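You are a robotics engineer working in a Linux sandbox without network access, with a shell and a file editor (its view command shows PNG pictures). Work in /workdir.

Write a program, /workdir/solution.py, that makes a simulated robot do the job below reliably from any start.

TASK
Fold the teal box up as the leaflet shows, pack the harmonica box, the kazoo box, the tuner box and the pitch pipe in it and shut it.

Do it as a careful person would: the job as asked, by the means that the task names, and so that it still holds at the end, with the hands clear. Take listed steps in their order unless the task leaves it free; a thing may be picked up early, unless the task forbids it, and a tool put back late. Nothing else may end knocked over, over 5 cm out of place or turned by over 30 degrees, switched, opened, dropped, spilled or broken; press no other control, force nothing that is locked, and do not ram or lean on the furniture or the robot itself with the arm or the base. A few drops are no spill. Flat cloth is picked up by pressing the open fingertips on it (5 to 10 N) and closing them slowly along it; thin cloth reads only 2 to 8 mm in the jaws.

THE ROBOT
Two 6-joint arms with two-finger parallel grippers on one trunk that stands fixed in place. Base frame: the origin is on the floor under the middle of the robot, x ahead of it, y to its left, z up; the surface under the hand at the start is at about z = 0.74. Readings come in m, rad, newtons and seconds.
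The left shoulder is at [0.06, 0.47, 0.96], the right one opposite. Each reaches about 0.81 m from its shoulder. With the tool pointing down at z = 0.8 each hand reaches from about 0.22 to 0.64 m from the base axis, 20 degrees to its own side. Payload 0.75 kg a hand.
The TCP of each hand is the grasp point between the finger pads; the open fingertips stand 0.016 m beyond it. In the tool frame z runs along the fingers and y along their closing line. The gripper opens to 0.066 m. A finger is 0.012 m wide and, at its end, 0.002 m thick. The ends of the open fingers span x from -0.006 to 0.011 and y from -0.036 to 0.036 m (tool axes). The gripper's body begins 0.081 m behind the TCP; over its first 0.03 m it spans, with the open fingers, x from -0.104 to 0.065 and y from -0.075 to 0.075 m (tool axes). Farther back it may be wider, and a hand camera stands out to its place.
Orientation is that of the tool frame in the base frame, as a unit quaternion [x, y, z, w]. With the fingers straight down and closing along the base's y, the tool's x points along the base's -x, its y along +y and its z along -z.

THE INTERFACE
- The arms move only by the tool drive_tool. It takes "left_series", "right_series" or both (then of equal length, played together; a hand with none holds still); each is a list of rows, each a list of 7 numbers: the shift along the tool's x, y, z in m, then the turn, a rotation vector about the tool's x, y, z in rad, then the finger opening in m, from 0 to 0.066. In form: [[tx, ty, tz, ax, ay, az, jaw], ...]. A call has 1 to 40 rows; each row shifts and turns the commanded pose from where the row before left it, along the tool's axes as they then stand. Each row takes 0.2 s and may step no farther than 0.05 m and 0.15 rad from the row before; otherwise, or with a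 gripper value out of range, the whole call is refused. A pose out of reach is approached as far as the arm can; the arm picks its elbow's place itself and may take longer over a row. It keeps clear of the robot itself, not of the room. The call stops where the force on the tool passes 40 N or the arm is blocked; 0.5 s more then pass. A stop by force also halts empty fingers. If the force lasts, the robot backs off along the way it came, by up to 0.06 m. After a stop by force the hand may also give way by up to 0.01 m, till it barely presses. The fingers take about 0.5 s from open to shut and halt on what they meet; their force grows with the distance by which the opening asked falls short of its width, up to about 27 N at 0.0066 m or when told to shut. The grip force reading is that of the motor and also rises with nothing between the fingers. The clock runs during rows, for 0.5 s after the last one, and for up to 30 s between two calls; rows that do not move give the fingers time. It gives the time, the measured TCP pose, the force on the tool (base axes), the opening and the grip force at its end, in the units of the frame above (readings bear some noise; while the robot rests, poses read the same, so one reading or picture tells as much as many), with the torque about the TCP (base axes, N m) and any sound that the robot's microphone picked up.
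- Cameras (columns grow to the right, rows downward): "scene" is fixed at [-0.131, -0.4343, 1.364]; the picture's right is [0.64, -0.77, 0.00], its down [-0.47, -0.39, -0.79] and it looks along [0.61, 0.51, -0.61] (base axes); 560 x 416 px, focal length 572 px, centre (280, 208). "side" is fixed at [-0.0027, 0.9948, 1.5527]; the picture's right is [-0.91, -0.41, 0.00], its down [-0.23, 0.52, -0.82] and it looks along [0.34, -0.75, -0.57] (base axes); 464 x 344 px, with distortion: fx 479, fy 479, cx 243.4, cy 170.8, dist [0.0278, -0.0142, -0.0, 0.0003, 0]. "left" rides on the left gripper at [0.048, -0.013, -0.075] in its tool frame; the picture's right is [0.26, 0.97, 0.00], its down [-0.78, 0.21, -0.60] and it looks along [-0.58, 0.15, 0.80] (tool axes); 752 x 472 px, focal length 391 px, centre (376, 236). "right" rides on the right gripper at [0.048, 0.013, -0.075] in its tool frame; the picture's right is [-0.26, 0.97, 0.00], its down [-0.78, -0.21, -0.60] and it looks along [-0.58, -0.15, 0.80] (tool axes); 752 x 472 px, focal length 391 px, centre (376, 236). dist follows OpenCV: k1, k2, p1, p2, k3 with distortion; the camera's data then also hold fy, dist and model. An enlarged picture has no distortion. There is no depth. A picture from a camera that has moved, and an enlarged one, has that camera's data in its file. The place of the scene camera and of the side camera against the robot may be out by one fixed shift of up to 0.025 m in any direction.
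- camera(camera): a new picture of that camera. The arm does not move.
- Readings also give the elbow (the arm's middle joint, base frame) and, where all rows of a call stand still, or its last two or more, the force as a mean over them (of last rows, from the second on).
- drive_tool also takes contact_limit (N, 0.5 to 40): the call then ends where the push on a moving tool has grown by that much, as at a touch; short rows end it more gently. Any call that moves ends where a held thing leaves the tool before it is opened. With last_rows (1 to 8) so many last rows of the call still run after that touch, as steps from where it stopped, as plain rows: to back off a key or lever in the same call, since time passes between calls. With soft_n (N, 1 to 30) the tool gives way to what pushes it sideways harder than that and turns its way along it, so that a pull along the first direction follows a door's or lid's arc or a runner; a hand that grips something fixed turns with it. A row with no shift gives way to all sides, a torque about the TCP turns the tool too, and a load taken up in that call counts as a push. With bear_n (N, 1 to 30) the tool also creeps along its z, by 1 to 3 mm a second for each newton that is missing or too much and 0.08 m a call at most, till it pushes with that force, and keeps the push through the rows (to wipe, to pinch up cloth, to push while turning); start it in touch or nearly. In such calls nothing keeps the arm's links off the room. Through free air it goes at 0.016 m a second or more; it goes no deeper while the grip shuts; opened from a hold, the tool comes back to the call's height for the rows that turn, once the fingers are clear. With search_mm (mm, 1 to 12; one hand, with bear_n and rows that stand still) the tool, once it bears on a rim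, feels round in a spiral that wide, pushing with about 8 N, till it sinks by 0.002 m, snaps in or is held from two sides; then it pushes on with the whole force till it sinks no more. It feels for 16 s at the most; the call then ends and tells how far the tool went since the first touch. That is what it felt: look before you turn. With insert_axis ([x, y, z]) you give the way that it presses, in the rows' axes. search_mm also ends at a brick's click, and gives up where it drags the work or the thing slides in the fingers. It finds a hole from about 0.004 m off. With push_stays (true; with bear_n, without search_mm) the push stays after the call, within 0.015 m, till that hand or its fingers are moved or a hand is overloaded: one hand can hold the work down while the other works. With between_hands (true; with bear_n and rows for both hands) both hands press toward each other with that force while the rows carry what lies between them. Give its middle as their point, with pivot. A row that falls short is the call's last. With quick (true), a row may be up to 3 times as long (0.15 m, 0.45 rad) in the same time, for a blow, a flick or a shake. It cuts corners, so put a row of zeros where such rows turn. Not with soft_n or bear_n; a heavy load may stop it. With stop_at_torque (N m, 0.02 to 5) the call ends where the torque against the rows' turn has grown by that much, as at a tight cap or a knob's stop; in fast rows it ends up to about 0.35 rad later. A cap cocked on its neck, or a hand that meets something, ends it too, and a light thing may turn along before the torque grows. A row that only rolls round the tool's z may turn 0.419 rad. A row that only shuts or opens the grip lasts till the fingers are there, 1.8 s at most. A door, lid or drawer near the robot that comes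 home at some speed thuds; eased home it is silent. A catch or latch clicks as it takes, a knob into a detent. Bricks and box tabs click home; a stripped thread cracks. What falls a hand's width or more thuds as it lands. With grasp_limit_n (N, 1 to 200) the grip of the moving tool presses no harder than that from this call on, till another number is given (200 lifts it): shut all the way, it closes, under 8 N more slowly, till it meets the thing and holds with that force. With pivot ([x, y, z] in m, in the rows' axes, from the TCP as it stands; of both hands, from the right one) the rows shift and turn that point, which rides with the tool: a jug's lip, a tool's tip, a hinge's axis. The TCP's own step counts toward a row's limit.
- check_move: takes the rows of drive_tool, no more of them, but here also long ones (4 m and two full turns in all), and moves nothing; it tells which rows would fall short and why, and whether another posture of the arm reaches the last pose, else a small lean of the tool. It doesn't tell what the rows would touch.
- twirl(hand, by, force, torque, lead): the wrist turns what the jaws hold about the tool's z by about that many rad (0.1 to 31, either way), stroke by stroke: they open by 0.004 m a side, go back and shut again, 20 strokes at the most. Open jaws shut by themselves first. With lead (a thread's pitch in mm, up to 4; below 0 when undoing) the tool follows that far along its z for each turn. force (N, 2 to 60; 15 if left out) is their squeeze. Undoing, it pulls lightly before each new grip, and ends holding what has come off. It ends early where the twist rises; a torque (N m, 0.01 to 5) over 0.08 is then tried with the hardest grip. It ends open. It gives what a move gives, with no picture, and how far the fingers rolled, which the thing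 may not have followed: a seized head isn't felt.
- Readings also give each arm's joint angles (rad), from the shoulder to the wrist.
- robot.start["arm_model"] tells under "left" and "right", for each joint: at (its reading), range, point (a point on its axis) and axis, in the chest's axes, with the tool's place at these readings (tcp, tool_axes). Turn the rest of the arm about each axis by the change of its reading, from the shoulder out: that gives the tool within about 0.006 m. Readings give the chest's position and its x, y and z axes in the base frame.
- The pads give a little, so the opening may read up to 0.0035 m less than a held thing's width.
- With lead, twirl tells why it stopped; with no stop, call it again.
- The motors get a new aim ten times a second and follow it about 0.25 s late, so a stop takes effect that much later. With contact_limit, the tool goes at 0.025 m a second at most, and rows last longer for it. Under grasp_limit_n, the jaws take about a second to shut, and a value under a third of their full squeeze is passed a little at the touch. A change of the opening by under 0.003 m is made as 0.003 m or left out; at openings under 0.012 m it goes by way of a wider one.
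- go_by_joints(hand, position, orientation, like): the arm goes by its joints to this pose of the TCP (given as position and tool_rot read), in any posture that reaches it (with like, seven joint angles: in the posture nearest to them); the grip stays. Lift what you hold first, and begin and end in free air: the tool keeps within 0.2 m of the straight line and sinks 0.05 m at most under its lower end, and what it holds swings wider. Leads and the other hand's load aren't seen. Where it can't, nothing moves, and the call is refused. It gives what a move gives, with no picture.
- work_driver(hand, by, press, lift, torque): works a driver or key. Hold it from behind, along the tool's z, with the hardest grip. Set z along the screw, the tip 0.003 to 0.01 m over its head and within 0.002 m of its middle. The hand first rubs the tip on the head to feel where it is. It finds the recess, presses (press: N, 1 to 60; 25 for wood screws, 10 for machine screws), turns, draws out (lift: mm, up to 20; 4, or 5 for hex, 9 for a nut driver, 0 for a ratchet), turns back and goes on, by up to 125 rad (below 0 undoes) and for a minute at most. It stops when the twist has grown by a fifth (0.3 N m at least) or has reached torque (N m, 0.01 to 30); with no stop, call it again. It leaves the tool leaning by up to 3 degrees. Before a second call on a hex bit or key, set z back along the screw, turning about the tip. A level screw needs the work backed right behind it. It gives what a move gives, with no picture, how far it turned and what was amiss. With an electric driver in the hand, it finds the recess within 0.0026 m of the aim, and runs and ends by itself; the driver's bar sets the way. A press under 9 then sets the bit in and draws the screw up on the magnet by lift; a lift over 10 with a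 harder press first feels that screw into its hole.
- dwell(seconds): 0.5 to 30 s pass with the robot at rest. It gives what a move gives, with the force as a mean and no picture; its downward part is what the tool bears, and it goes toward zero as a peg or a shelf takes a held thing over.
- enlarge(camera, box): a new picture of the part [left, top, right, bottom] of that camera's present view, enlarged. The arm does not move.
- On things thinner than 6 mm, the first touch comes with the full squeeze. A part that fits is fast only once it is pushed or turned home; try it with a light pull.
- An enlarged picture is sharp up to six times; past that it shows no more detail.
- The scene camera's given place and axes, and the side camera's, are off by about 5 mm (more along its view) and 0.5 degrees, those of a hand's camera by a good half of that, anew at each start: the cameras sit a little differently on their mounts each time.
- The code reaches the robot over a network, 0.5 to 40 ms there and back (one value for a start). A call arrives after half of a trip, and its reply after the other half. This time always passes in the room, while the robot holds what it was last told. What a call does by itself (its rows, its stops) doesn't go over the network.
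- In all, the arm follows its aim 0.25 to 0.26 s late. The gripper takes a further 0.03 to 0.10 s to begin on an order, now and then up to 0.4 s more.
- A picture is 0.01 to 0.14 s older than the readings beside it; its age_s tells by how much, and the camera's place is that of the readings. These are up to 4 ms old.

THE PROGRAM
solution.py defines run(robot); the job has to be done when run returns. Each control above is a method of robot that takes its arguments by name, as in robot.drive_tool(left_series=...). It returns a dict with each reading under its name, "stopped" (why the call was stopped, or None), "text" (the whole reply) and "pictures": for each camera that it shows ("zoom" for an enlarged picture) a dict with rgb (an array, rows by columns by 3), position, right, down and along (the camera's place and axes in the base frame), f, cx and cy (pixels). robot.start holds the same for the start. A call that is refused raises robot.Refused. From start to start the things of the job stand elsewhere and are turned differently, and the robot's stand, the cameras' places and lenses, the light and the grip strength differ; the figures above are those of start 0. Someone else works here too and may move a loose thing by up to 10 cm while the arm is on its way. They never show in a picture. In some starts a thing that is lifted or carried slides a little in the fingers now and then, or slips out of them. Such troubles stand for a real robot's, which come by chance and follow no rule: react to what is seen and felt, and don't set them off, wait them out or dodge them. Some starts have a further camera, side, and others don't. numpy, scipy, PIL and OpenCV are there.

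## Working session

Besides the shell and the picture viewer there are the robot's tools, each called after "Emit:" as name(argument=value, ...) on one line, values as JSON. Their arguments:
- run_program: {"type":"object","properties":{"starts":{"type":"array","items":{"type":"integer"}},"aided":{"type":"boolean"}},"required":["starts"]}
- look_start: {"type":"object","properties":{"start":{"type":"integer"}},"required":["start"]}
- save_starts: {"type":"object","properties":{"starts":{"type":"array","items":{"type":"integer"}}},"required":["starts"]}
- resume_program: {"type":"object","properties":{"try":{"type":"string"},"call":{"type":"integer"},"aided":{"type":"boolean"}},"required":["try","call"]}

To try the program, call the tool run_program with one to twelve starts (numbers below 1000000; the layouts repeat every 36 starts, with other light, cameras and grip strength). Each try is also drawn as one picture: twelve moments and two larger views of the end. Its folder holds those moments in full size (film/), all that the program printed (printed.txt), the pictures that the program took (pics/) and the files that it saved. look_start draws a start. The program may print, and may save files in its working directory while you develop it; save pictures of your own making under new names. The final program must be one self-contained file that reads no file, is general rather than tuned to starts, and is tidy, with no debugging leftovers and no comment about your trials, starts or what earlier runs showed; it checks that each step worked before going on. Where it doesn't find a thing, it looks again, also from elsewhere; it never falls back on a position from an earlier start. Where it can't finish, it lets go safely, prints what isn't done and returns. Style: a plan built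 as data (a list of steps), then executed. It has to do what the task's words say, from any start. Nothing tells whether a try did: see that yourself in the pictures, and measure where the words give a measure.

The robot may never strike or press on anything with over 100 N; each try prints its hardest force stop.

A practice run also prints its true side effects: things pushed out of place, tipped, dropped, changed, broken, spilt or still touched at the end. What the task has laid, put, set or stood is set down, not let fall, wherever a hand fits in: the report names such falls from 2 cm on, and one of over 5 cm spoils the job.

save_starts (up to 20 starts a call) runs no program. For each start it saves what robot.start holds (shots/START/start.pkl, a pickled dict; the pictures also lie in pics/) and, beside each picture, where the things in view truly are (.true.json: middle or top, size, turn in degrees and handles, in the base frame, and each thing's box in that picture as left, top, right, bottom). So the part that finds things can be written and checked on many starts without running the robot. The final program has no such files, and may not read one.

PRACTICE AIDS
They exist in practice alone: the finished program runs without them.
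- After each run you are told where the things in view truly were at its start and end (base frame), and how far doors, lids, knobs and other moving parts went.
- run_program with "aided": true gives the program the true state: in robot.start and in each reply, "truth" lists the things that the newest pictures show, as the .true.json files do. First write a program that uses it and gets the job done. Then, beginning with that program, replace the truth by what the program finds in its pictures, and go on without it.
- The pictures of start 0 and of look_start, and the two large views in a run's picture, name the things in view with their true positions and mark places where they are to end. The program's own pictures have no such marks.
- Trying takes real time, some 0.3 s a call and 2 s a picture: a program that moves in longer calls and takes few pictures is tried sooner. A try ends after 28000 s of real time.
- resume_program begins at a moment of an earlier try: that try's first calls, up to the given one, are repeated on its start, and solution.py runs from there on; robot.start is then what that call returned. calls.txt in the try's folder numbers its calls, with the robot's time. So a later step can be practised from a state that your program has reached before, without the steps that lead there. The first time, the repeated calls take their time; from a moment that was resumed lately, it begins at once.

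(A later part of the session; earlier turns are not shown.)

```bash
cd /workdir && sed -n 1,420p job.py
```

```text
PARK = {'left': ([0.30, 0.42, 1.0], DOWN, OPEN), 'right': ([0.31, -0.28, 0.95], DOWN, 0.0)}
SIDE = {-1: 'left ', 1: 'right '}
STILL = (None, None, None, np.zeros(3))


class Failed(Exception):
    pass


def sin(deg):
    return np.sin(np.radians(deg))


def cos(deg):
    return np.cos(np.radians(deg))


def atan2(y, x):
    return np.degrees(np.arctan2(y, x))


def between(keys, n):
    keys = np.array(keys, float)
    return [k0 + u * (k1 - k0) for k0, k1 in zip(keys, keys[1:]) for u in np.arange(1, n + 1) / n]


def rest_after(angle):
    """Where a crease comes to rest that was bent to an angle."""
    return max(0.0, 0.595 * (angle - 14.5))


def tcp(P, R, finger=0, gap=0):
    """The TCP that brings a fingertip (-1, 1, or 0 for their middle) to P."""
    return P - R @ [0.002, finger * gap / 2, 0.016]


class Frame:
    """A place on the table; coordinates in it are in mm, its yaw in degrees."""

    def __init__(self, p, yaw, z=TABLE):
        self.p, self.yaw, self.R = np.array([p[0], p[1], z]), yaw, Rz(yaw)

    def at(self, x, y, z=0):
        return self.p + self.R @ np.array([x, y, z]) / 1000

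    def all(self, points):
        return self.p + np.asarray(points) @ self.R.T / 1000

    def local(self, p):
        return (p - self.p) @ self.R * 1000

    def sub(self, x, y, yaw):
        return Frame(self.at(x, y), self.yaw + yaw, self.p[2])

    def solid(self, width, length, height):
        return np.array([self.at(x * width / 2, y * length / 2, z * height) for x in (-1, 1) for y in (-1, 1) for z in (0, 1)])


class Job(Rig):
    """The robot together with what it has seen."""

    def __init__(self, robot):
        super().__init__(robot)
        self.belief = Belief()
        self.gain = {name: even_gain(picture['rgb']) for name, picture in robot.start['pictures'].items()}
        self.first = {name: self.view_in(robot.start, name) for name in self.gain}
        self.board, self.edge, self.goods, self.cleared = None, None, {}, []

    @property
    def box(self):
        x, y, yaw = self.belief.x[Belief.PLACE]
        return Frame((x, y), np.degrees(yaw))

    def angle(self, crease):
        return np.degrees(self.belief.x[Belief.index(crease)].sum())

    def expect(self, state):
        """Take creases to stand at angles, each given with its spread."""
        for crease, (angle, spread) in state.items():
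            self.belief.expect(crease, np.radians(angle), np.radians(spread))

    def expect_box(self, frame, spread):
        self.belief.reset(Belief.PLACE, [*frame.p[:2], np.radians(frame.yaw)], spread * np.array([1, 1, 7]))

    def gap(self, hand):
        return 1000 * self.last[hand + '_finger_gap']

    def tip(self, hand, finger=0):
        p, R = self.arm[hand].pose()
        return p - tcp(0, R, finger, self.gap(hand) / 1000)

    def view_in(self, reply, camera):
        view = View(reply['pictures'][camera], self.gain[camera])
        if camera in HANDS:
            view.ride(np.array(reply[camera + '_position']), Rot.from_quat(reply[camera + '_tool_rot']).as_matrix(),
                      reply[camera + '_finger_gap'])
            view.joints = np.array(reply[camera + '_joint angles'])[JOINTS]
            self.belief.place_camera(view, self.arm[camera], self.belief.x)
            view.hide(*self.arm[HANDS[camera == 'left']].pose())
        return view

    def view(self, camera):
        self.note(self.robot.dwell(seconds=0.5))
        return self.view_in({**self.last, **self.note(self.robot.camera(camera=camera))}, camera)

    def fixed_views(self):
        return [self.view(camera) for camera in self.gain if camera not in HANDS]

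    def stir(self, shift=0.003):
        """Allow for what a push may have done to the box and to the panels that stand free."""
        raised = np.abs(self.belief.x[Belief.ANGLES]) > 0.08
        free = [raised[hangs_on(crease)].any() for crease in CREASES]
        self.belief.loosen(Belief.PLACE, shift * np.array([1, 1, 7]))
        self.belief.loosen(Belief.ANGLES, np.where(free, 0.025, 0.003))

    def look(self, hand, *creases):
        """Fit the box to a picture of a hand's camera; tells whether it shows the box and those creases."""
        belief, arm, view = self.belief, self.arm[hand], self.view(hand)
        unsure = {crease: (np.radians(self.angle(crease)), belief.spread(crease)) for crease in SEEN_CREASES if belief.unsure(crease)}
        fit = belief.fit(view, arm, belief.x, 30)
        for crease in dict.fromkeys([*creases, *unsure]):
            if not fit.shows(crease, 5 * (crease in unsure)) and (crease in creases or fit.own(crease).size > 10):
                turned = np.eye(len(belief.x))[Belief.index(crease)].mean(0)
                start = fit.x if fit.good else belief.x
                others = [belief.fit(view, arm, start + np.radians(by) * turned, 15) for by in (-75, -50, -30, -14, 14, 30, 50)]
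                fit = max([fit] + others, key=lambda f: f.merit)
        self.shown = view, fit  #D
        unseen = [crease for crease in {*creases, *unsure} if not (fit.good and fit.shows(crease, 5 * (crease in unsure)))]
        if fit.good:
            belief.accept(fit)
            for h in HANDS:
                self.arm[h].offset = belief.x[Belief.ARM[h]][:6]
        for crease in unseen:
            belief.expect(crease, *unsure.get(crease, (np.radians(self.angle(crease)), 0.2)))
        return fit.good and not set(unseen) & set(creases)

    def tell(self, hand, spot, height, *states):
        """Take on that one of several states of the creases which a new picture bears out best."""
        self.gaze(hand, self.box.at(*spot), height)
        view, merits = self.view(hand), []
        for state in states:
            self.expect(state)
            merits.append(self.belief.fit(view, self.arm[hand], self.belief.x, 30).merit)
        log('    tell', merits)  #D
        self.expect(states[np.argmax(merits)])

    def spot_box(self, views, radius, turns):
        """Place the box roughly by its teal area."""
        box = self.box
        shift, yaw, merit = match(views, self.belief.solids(self.belief.x), teal_score, box.at(0, 0, 3), radius,
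                                  np.arange(-turns, turns + 1, 4), 0.006)
        log('spot box', shift, yaw, merit)  #D
        if merit > 0.1:
            self.expect_box(Frame(box.p + shift, box.yaw + yaw), 0.02)
        return merit > 0.1

    def can(self, hand, marks, spare=0.008):
        """Whether a hand reaches all marks with something to spare."""
        arm = self.arm[hand]
        try:
            return all(arm.slack(p - 0.2 * R[:, 2]) > spare and arm.posture(p, R) is not None for p, R, *_ in marks)
        except Unreachable:
            return False

    def heading(self, hand, P):
        d = P - self.arm[hand].shoulder
        return atan2(d[1], d[0])

    def gaze(self, hand, P, height, heading=None, tilt=0):
        """Bring the open fingertips to a height (mm) from which the camera looks at P."""
        seat, axes = self.first[hand].mount
        natural = self.heading(hand, P)
        heading = natural if heading is None else heading
        for lean in range(0, 46, 5):
            R = Rz(natural) @ Ry(-lean) @ Rz(heading - natural) @ Ry(-tilt) @ DOWN
            along, above = R @ axes[:, 2], R @ (seat - [0, 0, 0.016])
            eye = P + along * (TABLE + height / 1000 + above[2] - P[2]) / min(along[2], -0.25)
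            mark = eye - R @ seat, R, OPEN
            if self.can(hand, [mark], 0.02):
                return self.go(hand, mark)
        raise Unreachable('no place to look from')

    def go(self, hand, mark):
        arm = self.arm[hand]
        if self.travel(hand, mark) or np.linalg.norm(arm.pose()[0] - mark[0]) > 0.015:
            log('    astray', hand, 1000 * (arm.pose()[0] - mark[0]))  #D
            arm.lost = True
            if self.travel(hand, mark, 4, contact_limit=20):
                raise Failed('the %s arm was stopped on its way' % hand)

    def inspect(self, hand, spot, *creases, height=85, heading=None):
        """Look at a spot of the box till the box and those creases are seen, from elsewhere if need be."""
        for more, aside in ((0, 0), (60, 35), (130, -35), (60, 0)):
            P = self.box.at(*spot)
            try:
                self.gaze(hand, P, height + more, aside + (self.heading(hand, P) if heading is None else self.box.yaw + heading))
            except Unreachable as trouble:
                log('    cannot look', repr(trouble)[:200])  #D
                continue
            if self.look(hand, *creases):
                return
            if more > 100:
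                self.spot_box([self.view(hand)] + self.fixed_views(), 0.15, 40)
        raise Failed('cannot make out the ' + (' and '.join(creases) or 'box'))

    def bear(self, hand, on, z, push, above=50):
        """Set the fingertips down at about a height and press; on(z, push, pace) gives the marks."""
        self.go(hand, on(z + above))
        self.move(hand, on(z + 8))
        self.settle(hand)
        self.move(hand, on(z, 0, 0.004), on(z, 8))
        z += np.clip(1000 * (self.arm[hand].pose()[0] - self.arm[hand].target()[0])[2], -4, 6)
        for share in (1, 0.8, 0.6):
            if not self.move(hand, on(z, share * push)):
                self.state('  bears', '%s z %.1f push %.0f F %s' % (hand, z, share * push, np.round(self.last[hand + '_ft_force'])))  #D
                return
        raise Failed('the %s hand cannot press there' % hand)

    def rise(self, hand, by=0.07):
        arm = self.arm[hand]
        if arm.lost:
            arm.goal = arm.q.copy()
        p, R = arm.target()
        wrist = p + by * UP - 0.2 * R[:, 2]
        try:
            self.move(hand, STILL, (p + by * UP + max(0, 0.002 - arm.slack(wrist)) * unit(arm.shoulder - wrist),))
        except Unreachable:
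            shoulder = np.eye(6)[1] * by / arm.jacobian(arm.goal)[2][2, 1]
            self.play({hand: [(arm.goal + u * shoulder, arm.jaw, np.zeros(3)) for u in np.linspace(0, 1, 8)]})

    def park(self, *hands):
        for hand in hands:
            self.go(hand, PARK[hand])


# ---- finding things ----

def find_blank(job):
    job.expect_box(Frame((0.44, 0.18), 0), 0.1)
    if not job.spot_box(job.first.values(), 0.25, 76):
        job.park('right', 'left')
        if not job.spot_box([job.view(hand) for hand in HANDS] + job.fixed_views(), 0.35, 76):
            raise Failed('no blank in view')


SURVEY = {'left': [((0, -60), 190, 0, 0), ((40, -110), 140, 50, -10), ((-40, 130), 170, 115, 0), ((-90, -60), 130, -50, -10),
                   ((-60, 100), 130, -110, 0), ((0, -120), 100, 0, 20)],
          'right': [((0, -90), 190, 0, 10), ((60, -130), 140, -55, 0), ((-60, -130), 140, 55, 0), ((0, -150), 90, 0, 25),
                    ((-60, -140), 130, 100, 0)]}


def calibrate(job, hand):
    """See the blank from several sides, which shows where it lies and where the hand truly is."""
    job.park(*(other for other in HANDS if other != hand))
    seen = 0
    for spot, height, aside, tilt in SURVEY[hand]:
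        P = job.box.at(*spot)
        try:
            job.gaze(hand, P, height, job.heading(hand, P) + aside, tilt)
        except Unreachable:
            log('unreachable view', spot)  #D
            continue
        seen += job.look(hand) or (job.spot_box([job.view(hand)], 0.15, 20) and job.look(hand))
    if seen < 3:
        raise Failed('the %s camera does not find the blank' % hand)


def find_board(job):
    def place(views, board, radius, yaws, cell):
        shift, yaw, merit = match(views, [board.solid(300, 130, 8)], board_score, board.at(0, 0, 8), radius, yaws, cell)
        log('board', shift, yaw, merit)  #D
        if merit < 0.1:
            raise Failed('no board in view')
        return Frame(board.p + shift, board.yaw + yaw)
    board = place(list(job.first.values()) + job.fixed_views(), Frame((0.46, -0.14), 0), 0.2, np.arange(-90, 90, 6), 0.006)
    views = []
    for x in (-70, 70):
        job.gaze('right', board.at(x, 0), 190, tilt=-5)
        views.append(job.view('right'))
    job.board = place(views, board, 0.06, np.arange(-14, 15, 2), 0.003)
    job.park('right')
    job.edge = min(job.board.solid(300, 130, 8)[:, 0].min(), job.box.all(footprint(job))[:, 0].min())
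    job.report_board()  #D


# ---- moving the box ----

def prod(job, hand, P, z, push=0, pace=None):
    """The shut fingertips over a point, leaning as much as the reach asks."""
    far = np.linalg.norm((P - job.arm[hand].shoulder)[:2])
    R = Rz(job.heading(hand, P)) @ Ry(-np.degrees(np.arcsin(np.clip((far - 0.57) / 0.2, 0, 0.68)))) @ DOWN
    return tcp(P + UP * z / 1000, R), R, 0, -push * UP, pace


def hold(job, hand, P, push):
    job.bear(hand, lambda *how: prod(job, hand, P, *how), 4, push, 66)


def overlap(job, points, longer=0):
    """How deep (mm) points reach into the board; below 0 it is their distance from it."""
    return (np.array([150 + longer, 65]) - np.abs(job.board.local(points)[:, :2])).min(1).max()


def footprint(job):
    poses = unfold(np.zeros(3), job.belief.x[Belief.ANGLES])[0]
    return 1000 * np.vstack([piece.points[::6] @ poses[piece.panel][0].T + poses[piece.panel][1] for piece in PIECES])


def best_place(job, wish, wrists, room=(), turns=range(-15, 16, 5), spare=20, nearest=0.325):
    """The place near a wished one where the box is clear of the rest and the wrists get to their points of it."""
    points = np.vstack([footprint(job), *room])
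    near, beyond = min(0.2, job.edge), job.board.p[1] + 0.685
    longer = 22 * (job.angle('lid flap') > 20)

    def cost(F):
        spots = F.all(points)
        tight = max(0, spare - 1000 * min(job.arm[hand].slack(F.at(*point)) for hand, point in wrists))
        outside = max(0, near - spots[:, 0].min()) + max(0, spots[:, 1].max() - beyond)
        return (1000 * np.linalg.norm(F.p - wish.p) + 2.5 * abs(F.yaw - wish.yaw) + 0.25 * tight ** 2
                + 30 * max(0, overlap(job, spots, longer) + 10) + 2000 * outside)
    best = min((Frame(wish.p[:2] + [x, y], wish.yaw + yaw) for x in np.arange(-0.1, 0.025, 0.01)
                if wish.p[0] + x > max(nearest, job.edge + 0.055) or x > 0.015
                for y in np.arange(-0.04, 0.15, 0.005) for yaw in turns), key=cost)
    log('    place', best.p[:2], best.yaw, 'cost %.0f' % cost(best), 'slack', [int(1000 * job.arm[h].slack(best.at(*p))) for h, p in wrists])  #D
    return best


def draw_near(job):
    """Slide the blank by the least way that brings its near side within easy reach and clear of the robot's trunk."""
    wrists = [('left', (85, 0, 180))]
    for _ in range(3):
        job.inspect('left', (0, -60), height=130)
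        box = job.box
        nearest = 0.203 + 0.187 * cos(box.yaw) + 0.022 * abs(sin(box.yaw))
        if job.arm['left'].slack(box.at(*wrists[0][1])) > 0.016 and box.p[0] > nearest:
            return
        wish = Frame((max(box.p[0], nearest + 0.013), box.p[1]), box.yaw)
        goal = best_place(job, wish, wrists, turns=[0], spare=42, nearest=nearest + 0.012)
        hold(job, 'left', box.p, 12)
        job.move('left', *[prod(job, 'left', P, 4, 12) for P in between([box.p, goal.p + 0.006 * unit(goal.p - box.p + 1e-9)], 11)])
        job.rise('left')
        job.expect_box(goal, 0.012)
    raise Failed('the blank does not slide')


def carry(job, wish, wrists, room=(), leeway=0):
    """Take the box by its near side and set it at the best place near a wished one, unless it is there."""
    def on(F, r, gap, lift=0):
        fork = side_fork(job, -1, F)
        u, z = fork.face(angle, r)
        return fork.mark(0, u + 1.5, z + lift, angle - 90, gap)

    def clear(F):
        ways = [Frame(F.p + [0, y, 0], F.yaw) for y in np.arange(0, 0.04, 0.004)]
        return next((G for G in ways if overlap(job, G.all(points)) < -3), ways[-1])

    def there(way, turned):
        return np.linalg.norm(job.box.p - goal.p) < way and abs(job.box.yaw - goal.yaw) < turned

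    goal, points = best_place(job, Frame(wish[:2], wish[2]), wrists, room), footprint(job)
    if there(leeway, 300 * leeway):
        return
    for attempt in range(5):
        job.inspect('left', (-80, 0, 20), 'left side', height=100, heading=-90)
        box, angle = job.box, job.angle('left side')
        if there(0.006 + 0.002 * attempt, 2.5 + attempt):
            return
        job.go('left', on(box, 75, 36))
        job.move('left', on(box, 55, 36))
        job.settle('left')
        job.move('left', on(box, 24, 36))
        job.move('left', on(box, 24, 0), on(box, 24, 0), grasp_limit_n=200)
        way = [clear(Frame(k[:2], k[2])) for k in between([(*box.p[:2], box.yaw), (*goal.p[:2], goal.yaw)], 8)]
        job.move('left', *[on(F, 24, 0, 3) for F in [box] + way], on(goal, 24, 0), step=0.015)
        job.move('left', on(goal, 24, 36), on(goal, 24, 36), on(goal, 75, 36))
        job.stir()
        job.expect_box(goal, 0.008)
    raise Failed('the box does not stay where it is set')


# A wished place (x, y, yaw), the points of the box that the wrists must get to, and room that the fingers need (mm).
FOR_SIDE = (0.393, 0.195, 0), [('left', (150, 0, 250))], [(0, -190, 0)]
FOR_EARS = (0.375, 0.195, 0), [('left', (112, -112, 285))], [(0, -190, 0)]
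FOR_FRONT = (0.375, 0.195, 0), [('right', (-98, -183, 205)), ('left', (66, -95, 300))], [(-66, -192, 0)]
FOR_LID = (0.43, 0.12, 4), [('right', (-16, -207, 216)), ('left', (135, 70, 300))]
FOR_PACKING = (0.36, 0.09, -20), [('right', point) for point in ((-46, -100, 196), (53, -116, 196), (-46, -96, 265), (-20, -152, 290))]
STILL_THERE = (*FOR_PACKING, (), 0.03)


# ---- creasing ----

TAPER = 0.079


class Fork:
    """The left hand astride a crease. The frame's x points inward, and a lean over 0 tips the wrist that way."""

    def __init__(self, job, frame, flip, length=48.5, need=1):
        self.job, self.F, self.flip, self.length, self.need = job, frame, flip, length, need

    def mark(self, finger, u, z, lean, gap, jaw=None, push=(0, 0), pace=None):
        R = self.F.R @ Ry(lean) @ Rz(-90 * self.flip) @ DOWN
        return (tcp(self.F.at(u, 0, z), R, finger * self.flip, gap / 1000), R, np.clip(gap if jaw is None else jaw, 0, 66) / 1000,
                self.F.R @ [push[0], 0, -push[1]], pace)

    def tip(self, finger):
        return self.F.local(self.job.tip('left', finger * self.flip))[[0, 2]]

    def move(self, *marks, **options):
        return self.job.move('left', *marks, **options)

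    @staticmethod
    def face(angle, r):
        """A point of the panel's outer face."""
        return np.array([-r * cos(angle) - 1.5 * sin(angle), 1.5 + r * sin(angle) - 1.5 * cos(angle)])

    def span(self, u, angle, lean):
        """Opening at which the outer finger touches the panel, the inner one standing at u."""
        d = self.face(angle, np.linspace(0, self.length, 100)) - [[u], [3.5]]
        depth, width = np.array([sin(lean), cos(lean)]) @ d, np.array([-cos(lean), sin(lean)]) @ d
```

```bash
cd /workdir && sed -n 420,820p job.py
```

```text
        depth, width = np.array([sin(lean), cos(lean)]) @ d, np.array([-cos(lean), sin(lean)]) @ d
        return (width - TAPER * depth)[depth >= min(0, depth[-1])].max()

    def lean_for(self, u, angle, depth):
        d = self.face(angle, self.length) - [u, 3.5]
        return atan2(d[1], -d[0]) - np.degrees(np.arcsin(min(1, depth / np.hypot(*d))))

    def stand(self, u, lean, press):
        """Set the inner finger down and press; gives the push to ask for from now on."""
        self.job.go('left', self.mark(1, u, 62, lean, 66))
        self.move(self.mark(1, u, 11, lean, 66))
        self.job.settle('left')
        self.move(self.mark(1, u, 3.5, lean, 66, pace=0.004), self.mark(1, u, 3.5, lean, 66, push=(0, press)))
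        self.job.touched = self.tip(1)[1] - 3.2  #D
        self.F.p[2] += np.clip(self.tip(1)[1] - 3.2, -4, 4) / 1000
        self.move(self.mark(1, u, 3.5, lean, 66, push=(0, press)))
        return press + np.clip(press + 6 - self.job.last['left_ft_force'][2], -5, 5)

    def stroke(self, start, goal):
        """Catch the edge on the outer finger and roll about the inner one; gives the angle that should remain."""
        edge = self.face(start, self.length)
        depth, lean0 = max(edge[1] - 3.5, -1), np.interp(start, [2, 12], [-2.3, 0])
        press = self.stand(61 + edge[0], lean0, 17 * self.need)
        u = self.tip(1)[0]
        g = self.span(u, start, lean0)
        jaws = 62.9, g - 3, g - 6.1, g - np.interp(start, [12, 30], [9.2, 6.1])
        self.move(*[self.mark(1, u, 3.5, lean0, max(jaw, g), jaw, (2, press)) for jaw in jaws],
                  grasp_limit_n=self.need * np.interp(start, [3, 12, 30], [10, 7, 6]))
        log('    touch z %.1f press %.0f F %.0f u %.1f gap %.1f of %.1f grip %.0f' % (self.job.touched, press, self.job.last['left_ft_force'][2], self.tip(1)[0] - u, self.job.gap('left'), g, self.job.last['left_grip_force']))  #D
        self.F = self.F.sub(self.tip(-1)[0] - (u - g + 0.7) if start < 25 else self.tip(1)[0] - u, 0, 0)
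        u = self.tip(1)[0]
        angles = np.r_[np.arange(start, goal, 2), goal]
        leans = np.array([self.lean_for(u, a, depth) for a in angles])
        leans -= (leans[0] - lean0) * np.clip(1 - (angles - start) / 30, 0, 1)
        way = np.array([(a, lean, self.span(u, a, lean)) for a, lean in zip(angles, leans)])
        way = way[np.logical_and.accumulate((leans <= 42) & (angles <= leans + 86))]
        cost = np.r_[0, np.cumsum(np.maximum(np.abs(np.diff(way[:, 1])) / 4, np.diff(way[:, 0]) / 6))]
        rows = zip(*[np.interp(np.linspace(0, cost[-1], int(np.ceil(cost[-1])) + 1)[1:], cost, column) for column in way.T])
        self.move(*[self.mark(1, u, 3.5, lean, g, g - np.interp(a, [30, 70, 110], [16, 8, 3]), (2, press + 0.05 * lean), 0.04)
                    for a, lean, g in rows])
        self.job.state('  fold %.0f' % way[-1, 0], 'gap %.1f of %.1f' % (self.job.gap('left'), way[-1, 2]))  #D
        rest, u = rest_after(way[-1, 0]), self.tip(1)[0]
        back = [w for w in way[::-3] if w[0] >= rest - 8]
        self.move(*[self.mark(1, u, 3.5, lean, min(66, g + 2), None, (0, np.interp(a, [rest, rest + 20], [3, 8])))
                    for a, lean, g in back], self.mark(1, u, 11, back[-1][1], min(66, back[-1][2] + 4)))
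        self.move((None, None, OPEN), (self.job.arm['left'].target()[0] + 0.05 * UP,))
        return rest

    def lay(self, start, goal):
        """Take the panel by its edge, bear down on it and lay it over; gives the angle that should remain."""
        r, lean0, rest = self.length - 9, max(-10, start - 86), rest_after(goal)

        def lean(a):
            return np.clip(a - 84, lean0, np.interp(a, [150, 170], [42, 20]))

        def on(a, push, gap=2):
            return self.mark(-1, *self.face(a, r), lean(a), gap, gap if gap > 2 else 0, push)

        def load(a):
            return np.interp(a, [75, 100, 130, 145, 165], [1, 4, 5, 6, 3]), np.interp(a, [70, 95, 125, 145], [5, 14, 15, 20])

        def ease(a):
            return 0, load(a)[1] * np.interp(a, [rest, rest + 25, goal], [0.2, 0.65, 0.8])

        self.job.go('left', self.mark(0, self.face(start, self.length)[0] + 3, self.length + 14, lean0, 36))
        self.move(self.mark(0, *(self.face(start, r) + [1.5, 0]), lean0, 30))
        self.job.settle('left')
        self.move(on(start, (0, 0)), on(start, (0, 0)), grasp_limit_n=200)
        self.move(*[on(a, load(a)) for a in np.linspace(start, 132, 14)])
        self.move(*[on(a, load(a), np.interp(a, [132, 138], [6, 15])) for a in np.linspace(132, goal, 10)])
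        self.job.state('  laid %.0f' % goal)  #D
        self.move(*[on(a, ease(a), 15) for a in np.linspace(goal, 134, 5)], on(132, ease(132)), on(132, ease(132)))
        self.move(*[on(a, ease(a)) for a in np.linspace(132, rest, 12)])
        self.move(self.mark(0, *self.face(rest, r), lean(rest), 36), self.mark(0, 0, self.length + 20, 0, 36))
        return rest


def side_fork(job, sx, box):
    return Fork(job, box.sub(96.5 * sx, 0, 90 + 90 * sx), -sx)


def crease(job, name, fork_at, stroked, wanted, farthest=125, laid=0):
    """Bend a panel, stroke by stroke and at last by laying it over, till it stays at the wanted angle."""
    before, firmer = -90, 1
    for _ in range(12):
        fork = fork_at(job.box)
        spot = job.box.local(fork.F.at(-10, 0, 15))
        job.inspect('left', spot, name, heading=fork.F.yaw - job.box.yaw - 90 * fork.flip)
        fork, angle = fork_at(job.box), job.angle(name)
        if angle >= wanted:
            return
        if angle < before + 2:
            firmer, stroked = min(firmer + 0.1, 1.45 / fork.need), stroked - 4 * (laid > 0)
        before = angle
        fork.need *= firmer
        job.expect({name: (angle + 15, 15)})
        if angle < stroked:
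            rest = fork.stroke(0, 38) if angle < 3.5 else fork.stroke(angle, farthest)
        else:
            rest, laid, wanted = fork.lay(angle, laid), min(laid + 6, 172), wanted - 1.5
        job.stir()
        job.expect({name: (max(angle, rest - 5), 9)})
        if 'side' in name and rest > 70:
            job.expect({name.replace('side', ear): (-6, 7) for ear in ('front ear', 'back ear')})
    raise Failed('the %s does not stay bent' % name)


def raise_side(job, sx):
    if sx < 0 and job.angle('left side') < 30:
        draw_near(job)
    crease(job, SIDE[sx] + 'side', lambda box: side_fork(job, sx, box), 52, 77, laid=152)


def bend_inner_wall(job):
    crease(job, 'inner wall', lambda box: Fork(job, box.sub(0, -124.6, 90), 1, 53.7), 11, 11, 88)


def fold_wing(job, sx):
    crease(job, SIDE[sx] + 'lid wing', lambda box: Fork(job, box.sub(92.5 * sx, 211, 90 + 90 * sx), -sx, 39.5, 1.25), 50, 86, laid=166)


def fold_flap(job):
    crease(job, 'lid flap', lambda box: Fork(job, box.sub(0, 267.5, -90), -1, 39.8, 1.3), 48, 48, 108)


# ---- the ears and the front ----

def swing_ear(job, sx):
    """Grip a front ear from above and swing it in, while the right hand holds the blank."""
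    name, wall = SIDE[sx] + 'front ear', SIDE[sx] + 'side'

    def on(a, gap, higher=0):
        def axes(tilt, a):
            up, inward = np.array([sx * cos(tilt), 0, sin(tilt)]), np.array([-sx * sin(tilt), 0, cos(tilt)])
            return up, np.array([0, -cos(a), 0]) + sin(a) * inward
        tilt = np.interp(a, [-8, 70], [side, min(side + 3, 86)])
        up, x = axes(np.interp(a, [-8, 70], [87, tilt]), min(a, 145))
        R = box.R @ np.array([sx * x, np.cross(-up, sx * x), -up]).T
        up, out = axes(tilt, a)
        return tcp(box.at(*([sx * 96.5, -73.3, 1.5 + higher] + 29 * up + 35 * out)), R), R, gap / 1000

    for goal in (155, 160, 165, None):
        job.inspect('left', (sx * 85, -85, 25), name, wall, height=100, heading=-60)
        box, start, side = job.box, job.angle(name), job.angle(wall)
        if start > 68:
            return job.park('left')
        if goal is None:
            raise Failed('the %s springs back' % name)
        job.park('left')
        hold(job, 'right', box.at(-sx * 70, -165), 10)
        job.go('left', on(start, 36, 45))
        job.move('left', on(start, 36, 24))
        job.settle('left')
        job.move('left', on(start, 36, -3), on(start, 36), on(start, 0), on(start, 0), on(start, 0, 4), grasp_limit_n=200)
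        job.move('left', *[on(a, 0, 4) for a in np.linspace(start, goal, 24)])
        job.state('  swung', 'gap %.1f' % job.gap('left'))  #D
        rest = rest_after(goal)
        job.move('left', *[on(a, 0, 4) for a in np.linspace(goal, rest, 10)])
        job.move('left', on(rest, 0), on(rest, 26), on(rest, 26), on(rest, 26, 45))
        job.park('left')
        job.rise('right')
        job.park('right')
        job.stir()
        job.expect({name: (rest - 5, 12)})


def front_section(wall, top, inner, r):
    """Outer face of the front wall, the wall top and the inner wall up to r, in the front's section."""
    p, points = np.array([0, 1.5]), []
    for angle, length in ((wall, 48.1), (wall + top, 6.9), (wall + top + inner, r)):
        along, out = np.array([-cos(angle), sin(angle)]), np.array([-sin(angle), -cos(angle)])
        points += [p + 1.5 * out + u * length * along for u in np.linspace(0, 1, 25)]
        p = p + length * along
    return np.array(points)


def push_front_over(job, box, wall, top):
    """The right fingertips take the front up and over while the left hand holds the floor down."""
    F, leaning = box.sub(-66, -76.5, 90), box.R @ Rx(-25) @ Rz(-90) @ DOWN
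    heading = max(F.yaw - 12, job.heading('right', F.p) + 11)

    def anchor(z, push=0, pace=None):
        return tcp(box.at(-45, 15, z), leaning), leaning, 0, -push * UP, pace

    def on(u, z, tilt, push=(0, 0), corner=1):
        R = Rz(heading) @ Ry(-tilt) @ Rz(180) @ DOWN
        return F.at(u, 0, z) - R @ [0.002 + 0.005 * corner, 0, 0.016], R, 0, F.R @ [push[0], 0, -push[1]]

    def under(wall, top, inner, depth, tilt, inward=0, down=0, clear=0):
        total = wall + top + inner
        slope, corner = min(180 - total, 73 + tilt), np.sign(180 - tilt - total)
        spot = front_section(wall, top, inner, 46.8)[-1] - (depth + 5 - 5 * corner) * np.array([cos(slope), sin(slope)])
        return on(*(spot + clear * np.array([-sin(slope), cos(slope)])), tilt, (inward, down), corner)

    def follow(keys):
        for pair in zip(keys, keys[1:]):
            job.move('right', *[under(*key) for key in between(pair, 6)])
            job.state('  up %d,%d' % tuple(pair[1][:2]), job.felt('right'))  #D

    job.bear('left', anchor, 4, 23, 86)
    job.go('right', on(min(-50, front_section(wall, top, 0, 46.8)[-1, 0] - 14), 70 + wall, 25))
    while True:
        edge = front_section(wall, top, 0, 46.8)[-1]
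        depth = min(20, edge[1] - 6)
        first = (wall, top, 0, depth, 25, 0, 0)
        job.move('right', under(*first, 14) if wall + top > 75 else on(edge[0] - 14, edge[1] - depth, 25))
        job.settle('right')
        job.move('right', under(*first))
        if depth > 17:
            break
        follow([first, (wall + 14, top + 19, 9, depth, 28, 2, -2), (42, top + 18, 8, depth, 30, 2, -1), (16, top + 2, 0, depth, 25, 0, 0)])
        wall, top = 15, top + 2
        job.move('right', on(*(front_section(wall, top, 0, 46.8)[-1] - [20, depth]), 25))
    more = next((more for more in range(0, 12, 2) if job.can('right', [under(89, 86, 10, depth, 40 + more)], 0.02)), 12)
    top = min(top + 16, 78)
    follow([first, (min(wall + 26, 72), top, 6, depth, 32, 4, -1), (88, top, 6, depth, 45, 4, 0),
            (87, max(55, top + 4), 9, depth, 43 + more / 2, 3, 4), (84, 84, 10, depth, 40 + more, -1, 8)])
    job.move('left', STILL, anchor(16))
    job.freeze('right', 3)


def pinched(job):
    """Where the box is while the left hand pinches its front."""
    job.expect_box(Frame(job.tip('left'), job.box.yaw).sub(-66, 73, 0), 0.005)
    job.expect(FRONT_SHUT)
    job.gaze('right', job.box.at(-70, -60, 30), 120)
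    job.look('right')
    return job.box


def curl_inner_wall(job):
    """The left hand takes the front over from the right one, rolls the inner wall down and squeezes it home."""
    box = job.box
    job.move('left', (box.at(-30, 45, 85),), (box.at(20, 45, 90),), (box.at(20, 20, 110), box.R @ DOWN, OPEN))
    job.stir(0.005)
    job.expect(FRONT_HELD)
    job.look('left')
    job.expect(FRONT_AJAR[2])
    box = job.box
    fork, clicks = Fork(job, box.sub(66, -76.5, 90), 1), job.clicks

    def on(wall, top, inner, lean, clear, down, higher=0):
        P = front_section(wall, top, inner, 24)
        d = (P - P[-1]).T
        depth, width = np.array([sin(lean), cos(lean)]) @ d, np.array([-cos(lean), sin(lean)]) @ d
        span = (width - TAPER * depth)[depth >= -1].max()
        return fork.mark(1, P[-1, 0], P[-1, 1] + higher, lean, span + max(clear, 0), span + clear, (0, down))

    def astride(lean, gap, z, jaw, down=0):
        depth = (51 - z) / cos(lean) - gap * sin(lean)
        return fork.mark(1, -1.5 + (gap + TAPER * depth) * cos(lean) - depth * sin(lean), z, lean, gap, jaw, (0, down))

    keys = [(89, 78, 8, -16, 8, 0), (88, 82, 10, -16, 1, 5.5), (85, 84, 10, -16, 0, 6.5), (87, 90, 20, -5, 0, 9),
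            (88, 90, 34, 0, -2, 10), (90, 90, 52, 9, -4, 7.5)]
    fork.move((box.at(66, 10, 125), fork.mark(0, 0, 0, 5, 0)[1], 0.04))
    job.snap(), job.state('  freed', job.felt('right'))  #D
    fork.move(on(*keys[0], 50), on(*keys[0], 18))
    job.settle('left')
    job.snap(), job.state('  above', job.felt('right'))  #D
    fork.move(on(*keys[0]), *[on(*key) for key in between(keys[:2], 4)], grasp_limit_n=200)
    job.snap(), job.state('  taken', 'gap %.1f %s %s' % (job.gap('left'), job.felt('left'), job.felt('right')))  #D
    job.rise('right', 0.018)
    job.move('right', (job.arm['right'].target()[0] + box.R @ [-0.02, -0.07, 0.04],))
    job.park('right')
    for attempt in range(3):
        fork.move(*[on(*key) for key in between([keys[1], (85 - 3 * attempt, *keys[2][1:])], 3)])
        job.state('  eased', 'gap %.1f' % job.gap('left'))  #D
        fork.move(*[on(*key) for key in between(keys[2:], 5)])
        job.state('  down', 'z %.1f' % fork.tip(1)[1])  #D
        if fork.tip(1)[1] < 36:
            break
        fork.move(*[on(*key) for key in between(keys[:0:-1], 2)])
    else:
        raise Failed('the inner wall catches on the ears')
    for _ in range(5):
        job.state('  curl', 'gap %.1f' % job.gap('left'))  #D
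        gap = job.gap('left')
        if gap < 12:
            break
        fork.move(*[astride(16, gap + 3, 12, gap + 3)] * 2)
        job.state('  low', 'z %.1f' % fork.tip(1)[1])  #D
        fork.move(*[astride(16 - 11 * u, max(9, gap - 12 * u), 12 + 4 * u, 0) for u in np.linspace(0, 1, 7)])
    for aside in (None, 0, 3, -3):
        fork.move(astride(5, job.gap('left'), 14, 0))
        if aside is not None:
            pin(job, pinched(job).sub(0, 2 + aside, 0), -60, 55, 24, 30)
            job.state('  pinned', job.felt('right')), job.snap()  #D
        fork.move(astride(16, job.gap('left'), 12, 0, 8))
        job.state('  seat', 'gap %.1f z %.1f' % (job.gap('left'), fork.tip(1)[1]))  #D
        if aside is not None:
            unpin(job)
        if job.clicks > clicks:
            break
    p, R = job.arm['left'].target()
    upright = fork.mark(0, 0, 0, 0, 0)[1]
    fork.move((p, R, 0.016, np.zeros(3)), (p, R, 0.03), (p + 0.008 * UP, upright, OPEN), (None,), (p + 0.085 * UP,))


def front_state(wall, inner, sides, ears):
    return {'front wall': wall, 'inner wall': inner, 'left side': sides, 'right side': sides, 'left front ear': ears, 'right front ear': ears}


FRONT_SHUT = front_state((90, 2), (179, 3), (89, 2), (90, 1))
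FRONT_HELD = front_state((85, 4), (100, 10), (87, 4), (91, 4))
FRONT_AJAR = [front_state((wall, 12), (inner, 15), (80, 5), (79, 6)) for wall, inner in ((20, 20), (45, 45), (45, 85))]


def close_front(job):
    job.inspect('left', (0, -115, 20), 'front wall', 'inner wall', height=110, heading=0)
    box, wall, top = job.box, job.angle('front wall'), job.angle('inner wall')
    if wall > 82 and top > 168:
        return
    job.expect(FRONT_AJAR[1])
    push_front_over(job, box, wall, top)
    job.snap()  #D
    curl_inner_wall(job)
    job.stir()
    job.tell('left', (0, -80, 30), 130, FRONT_SHUT, *FRONT_AJAR)
    job.inspect('left', (0, -75, 30), 'front wall', height=110, heading=0)
    if job.angle('front wall') < 82 or job.angle('inner wall') < 168:
        raise Failed('the inner wall is not in its slots')


def seat_tabs(job):
    """Press the wall top flat, which drives the tabs home."""
    box = job.box
    R = box.R @ Rz(-90) @ DOWN

    for x in (53, -53):
        job.bear('left', lambda z, push=0, pace=None: (tcp(box.at(x, -72.5, z), R), R, 0, -push * UP, pace), 52, 29, 30)
        job.rise('left', 0.03)
    job.stir(0.001)
    job.inspect('left', (0, -75, 30), 'front wall', height=110, heading=0)
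    if job.angle('front wall') < 82:
        raise Failed('the front wall has sprung open')


def pin(job, box, x, height=51, force=17, tilt=40):
    """The right fingertips hold the box down by its wall top."""
    R = box.R @ Rz(75) @ Ry(-tilt) @ DOWN

    def on(z, push=0, pace=None):
        return box.at(x, -73, z) - R @ [0.007, 0, 0.016], R, 0, -push * UP, pace
    job.bear('right', on, height, force, 40)


def unpin(job):
    job.rise('right', 0.06)
    job.park('right')


def sweep_ear(job, sx, wanted=85.5):
    """Push a back ear round with the shut fingertips."""
    name = SIDE[sx] + 'back ear'

    def on(a, z=33, clear=0):
        along, out = np.array([-sx * sin(a), cos(a)]), np.array([sx * cos(a), sin(a)])
        R = box.R @ DOWN
        return tcp(box.at(*(np.array([96.5 * sx, 73.3]) + 38 * along + (12 + clear) * out), z), R), R, 0

    for goal in (173, 176, 179, None):
        job.inspect('left', (sx * 85, 80, 25), name, height=100, heading=-60)
        box, start = job.box, job.angle(name)
        if start > (wanted if goal else 84):
            return
        if goal is None:
            raise Failed('the %s springs back' % name)
        pin(job, box, 20)
        job.go('left', on(start, 85, 7))
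        job.move('left', on(start, 56, 7))
        job.settle('left')
        job.move('left', on(start, 33, 7), *[on(a) for a in np.linspace(start, goal, 2 + int((goal - start) / 9))])
        job.state('  swept')  #D
        job.move('left', *[on(a) for a in np.linspace(goal, 82, 8)], on(82, 85))
        unpin(job)
        job.stir()
        job.expect({name: (86, 10)})


# ---- the back and the lid ----

def back_section(wall, lid, flap, r, off=1.5):
    """A point r along the flap, off from its middle toward its outer face, in the box's y and z."""
    def along(a):
        return np.array([cos(a), sin(a)])
    return [76.5, 1.5] + 48 * along(wall) + 143 * along(wall + lid) + r * along(wall + lid + flap) + off * along(wall + lid + flap - 90)


def lid_state(wall, lid, flap):
    return {'back wall': wall, 'lid': lid, 'lid flap': flap}


LID_SHUT = lid_state((88, 3), (92, 4), (87, 3))
LID_AJAR = [lid_state((wall, 10), (lid, 12), (flap, 10)) for wall, lid, flap in ((45, 10, 55), (45, 40, 62), (70, 50, 62), (85, 75, 90))]
BACK_OPEN = [{'back wall': (wall, 8), 'lid': (lid, 4 + lid / 5)} for wall, lid in ((32, 1), (22, 18), (8, 38), (2, 1))]


def raise_back(job):
    """Lift the lid by its flap, then get the fingertips under it and push the back wall upright."""
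    job.inspect('left', (0, 230, 30), 'lid flap', height=130, heading=0)
    box, flap = job.box, job.angle('lid flap')
```

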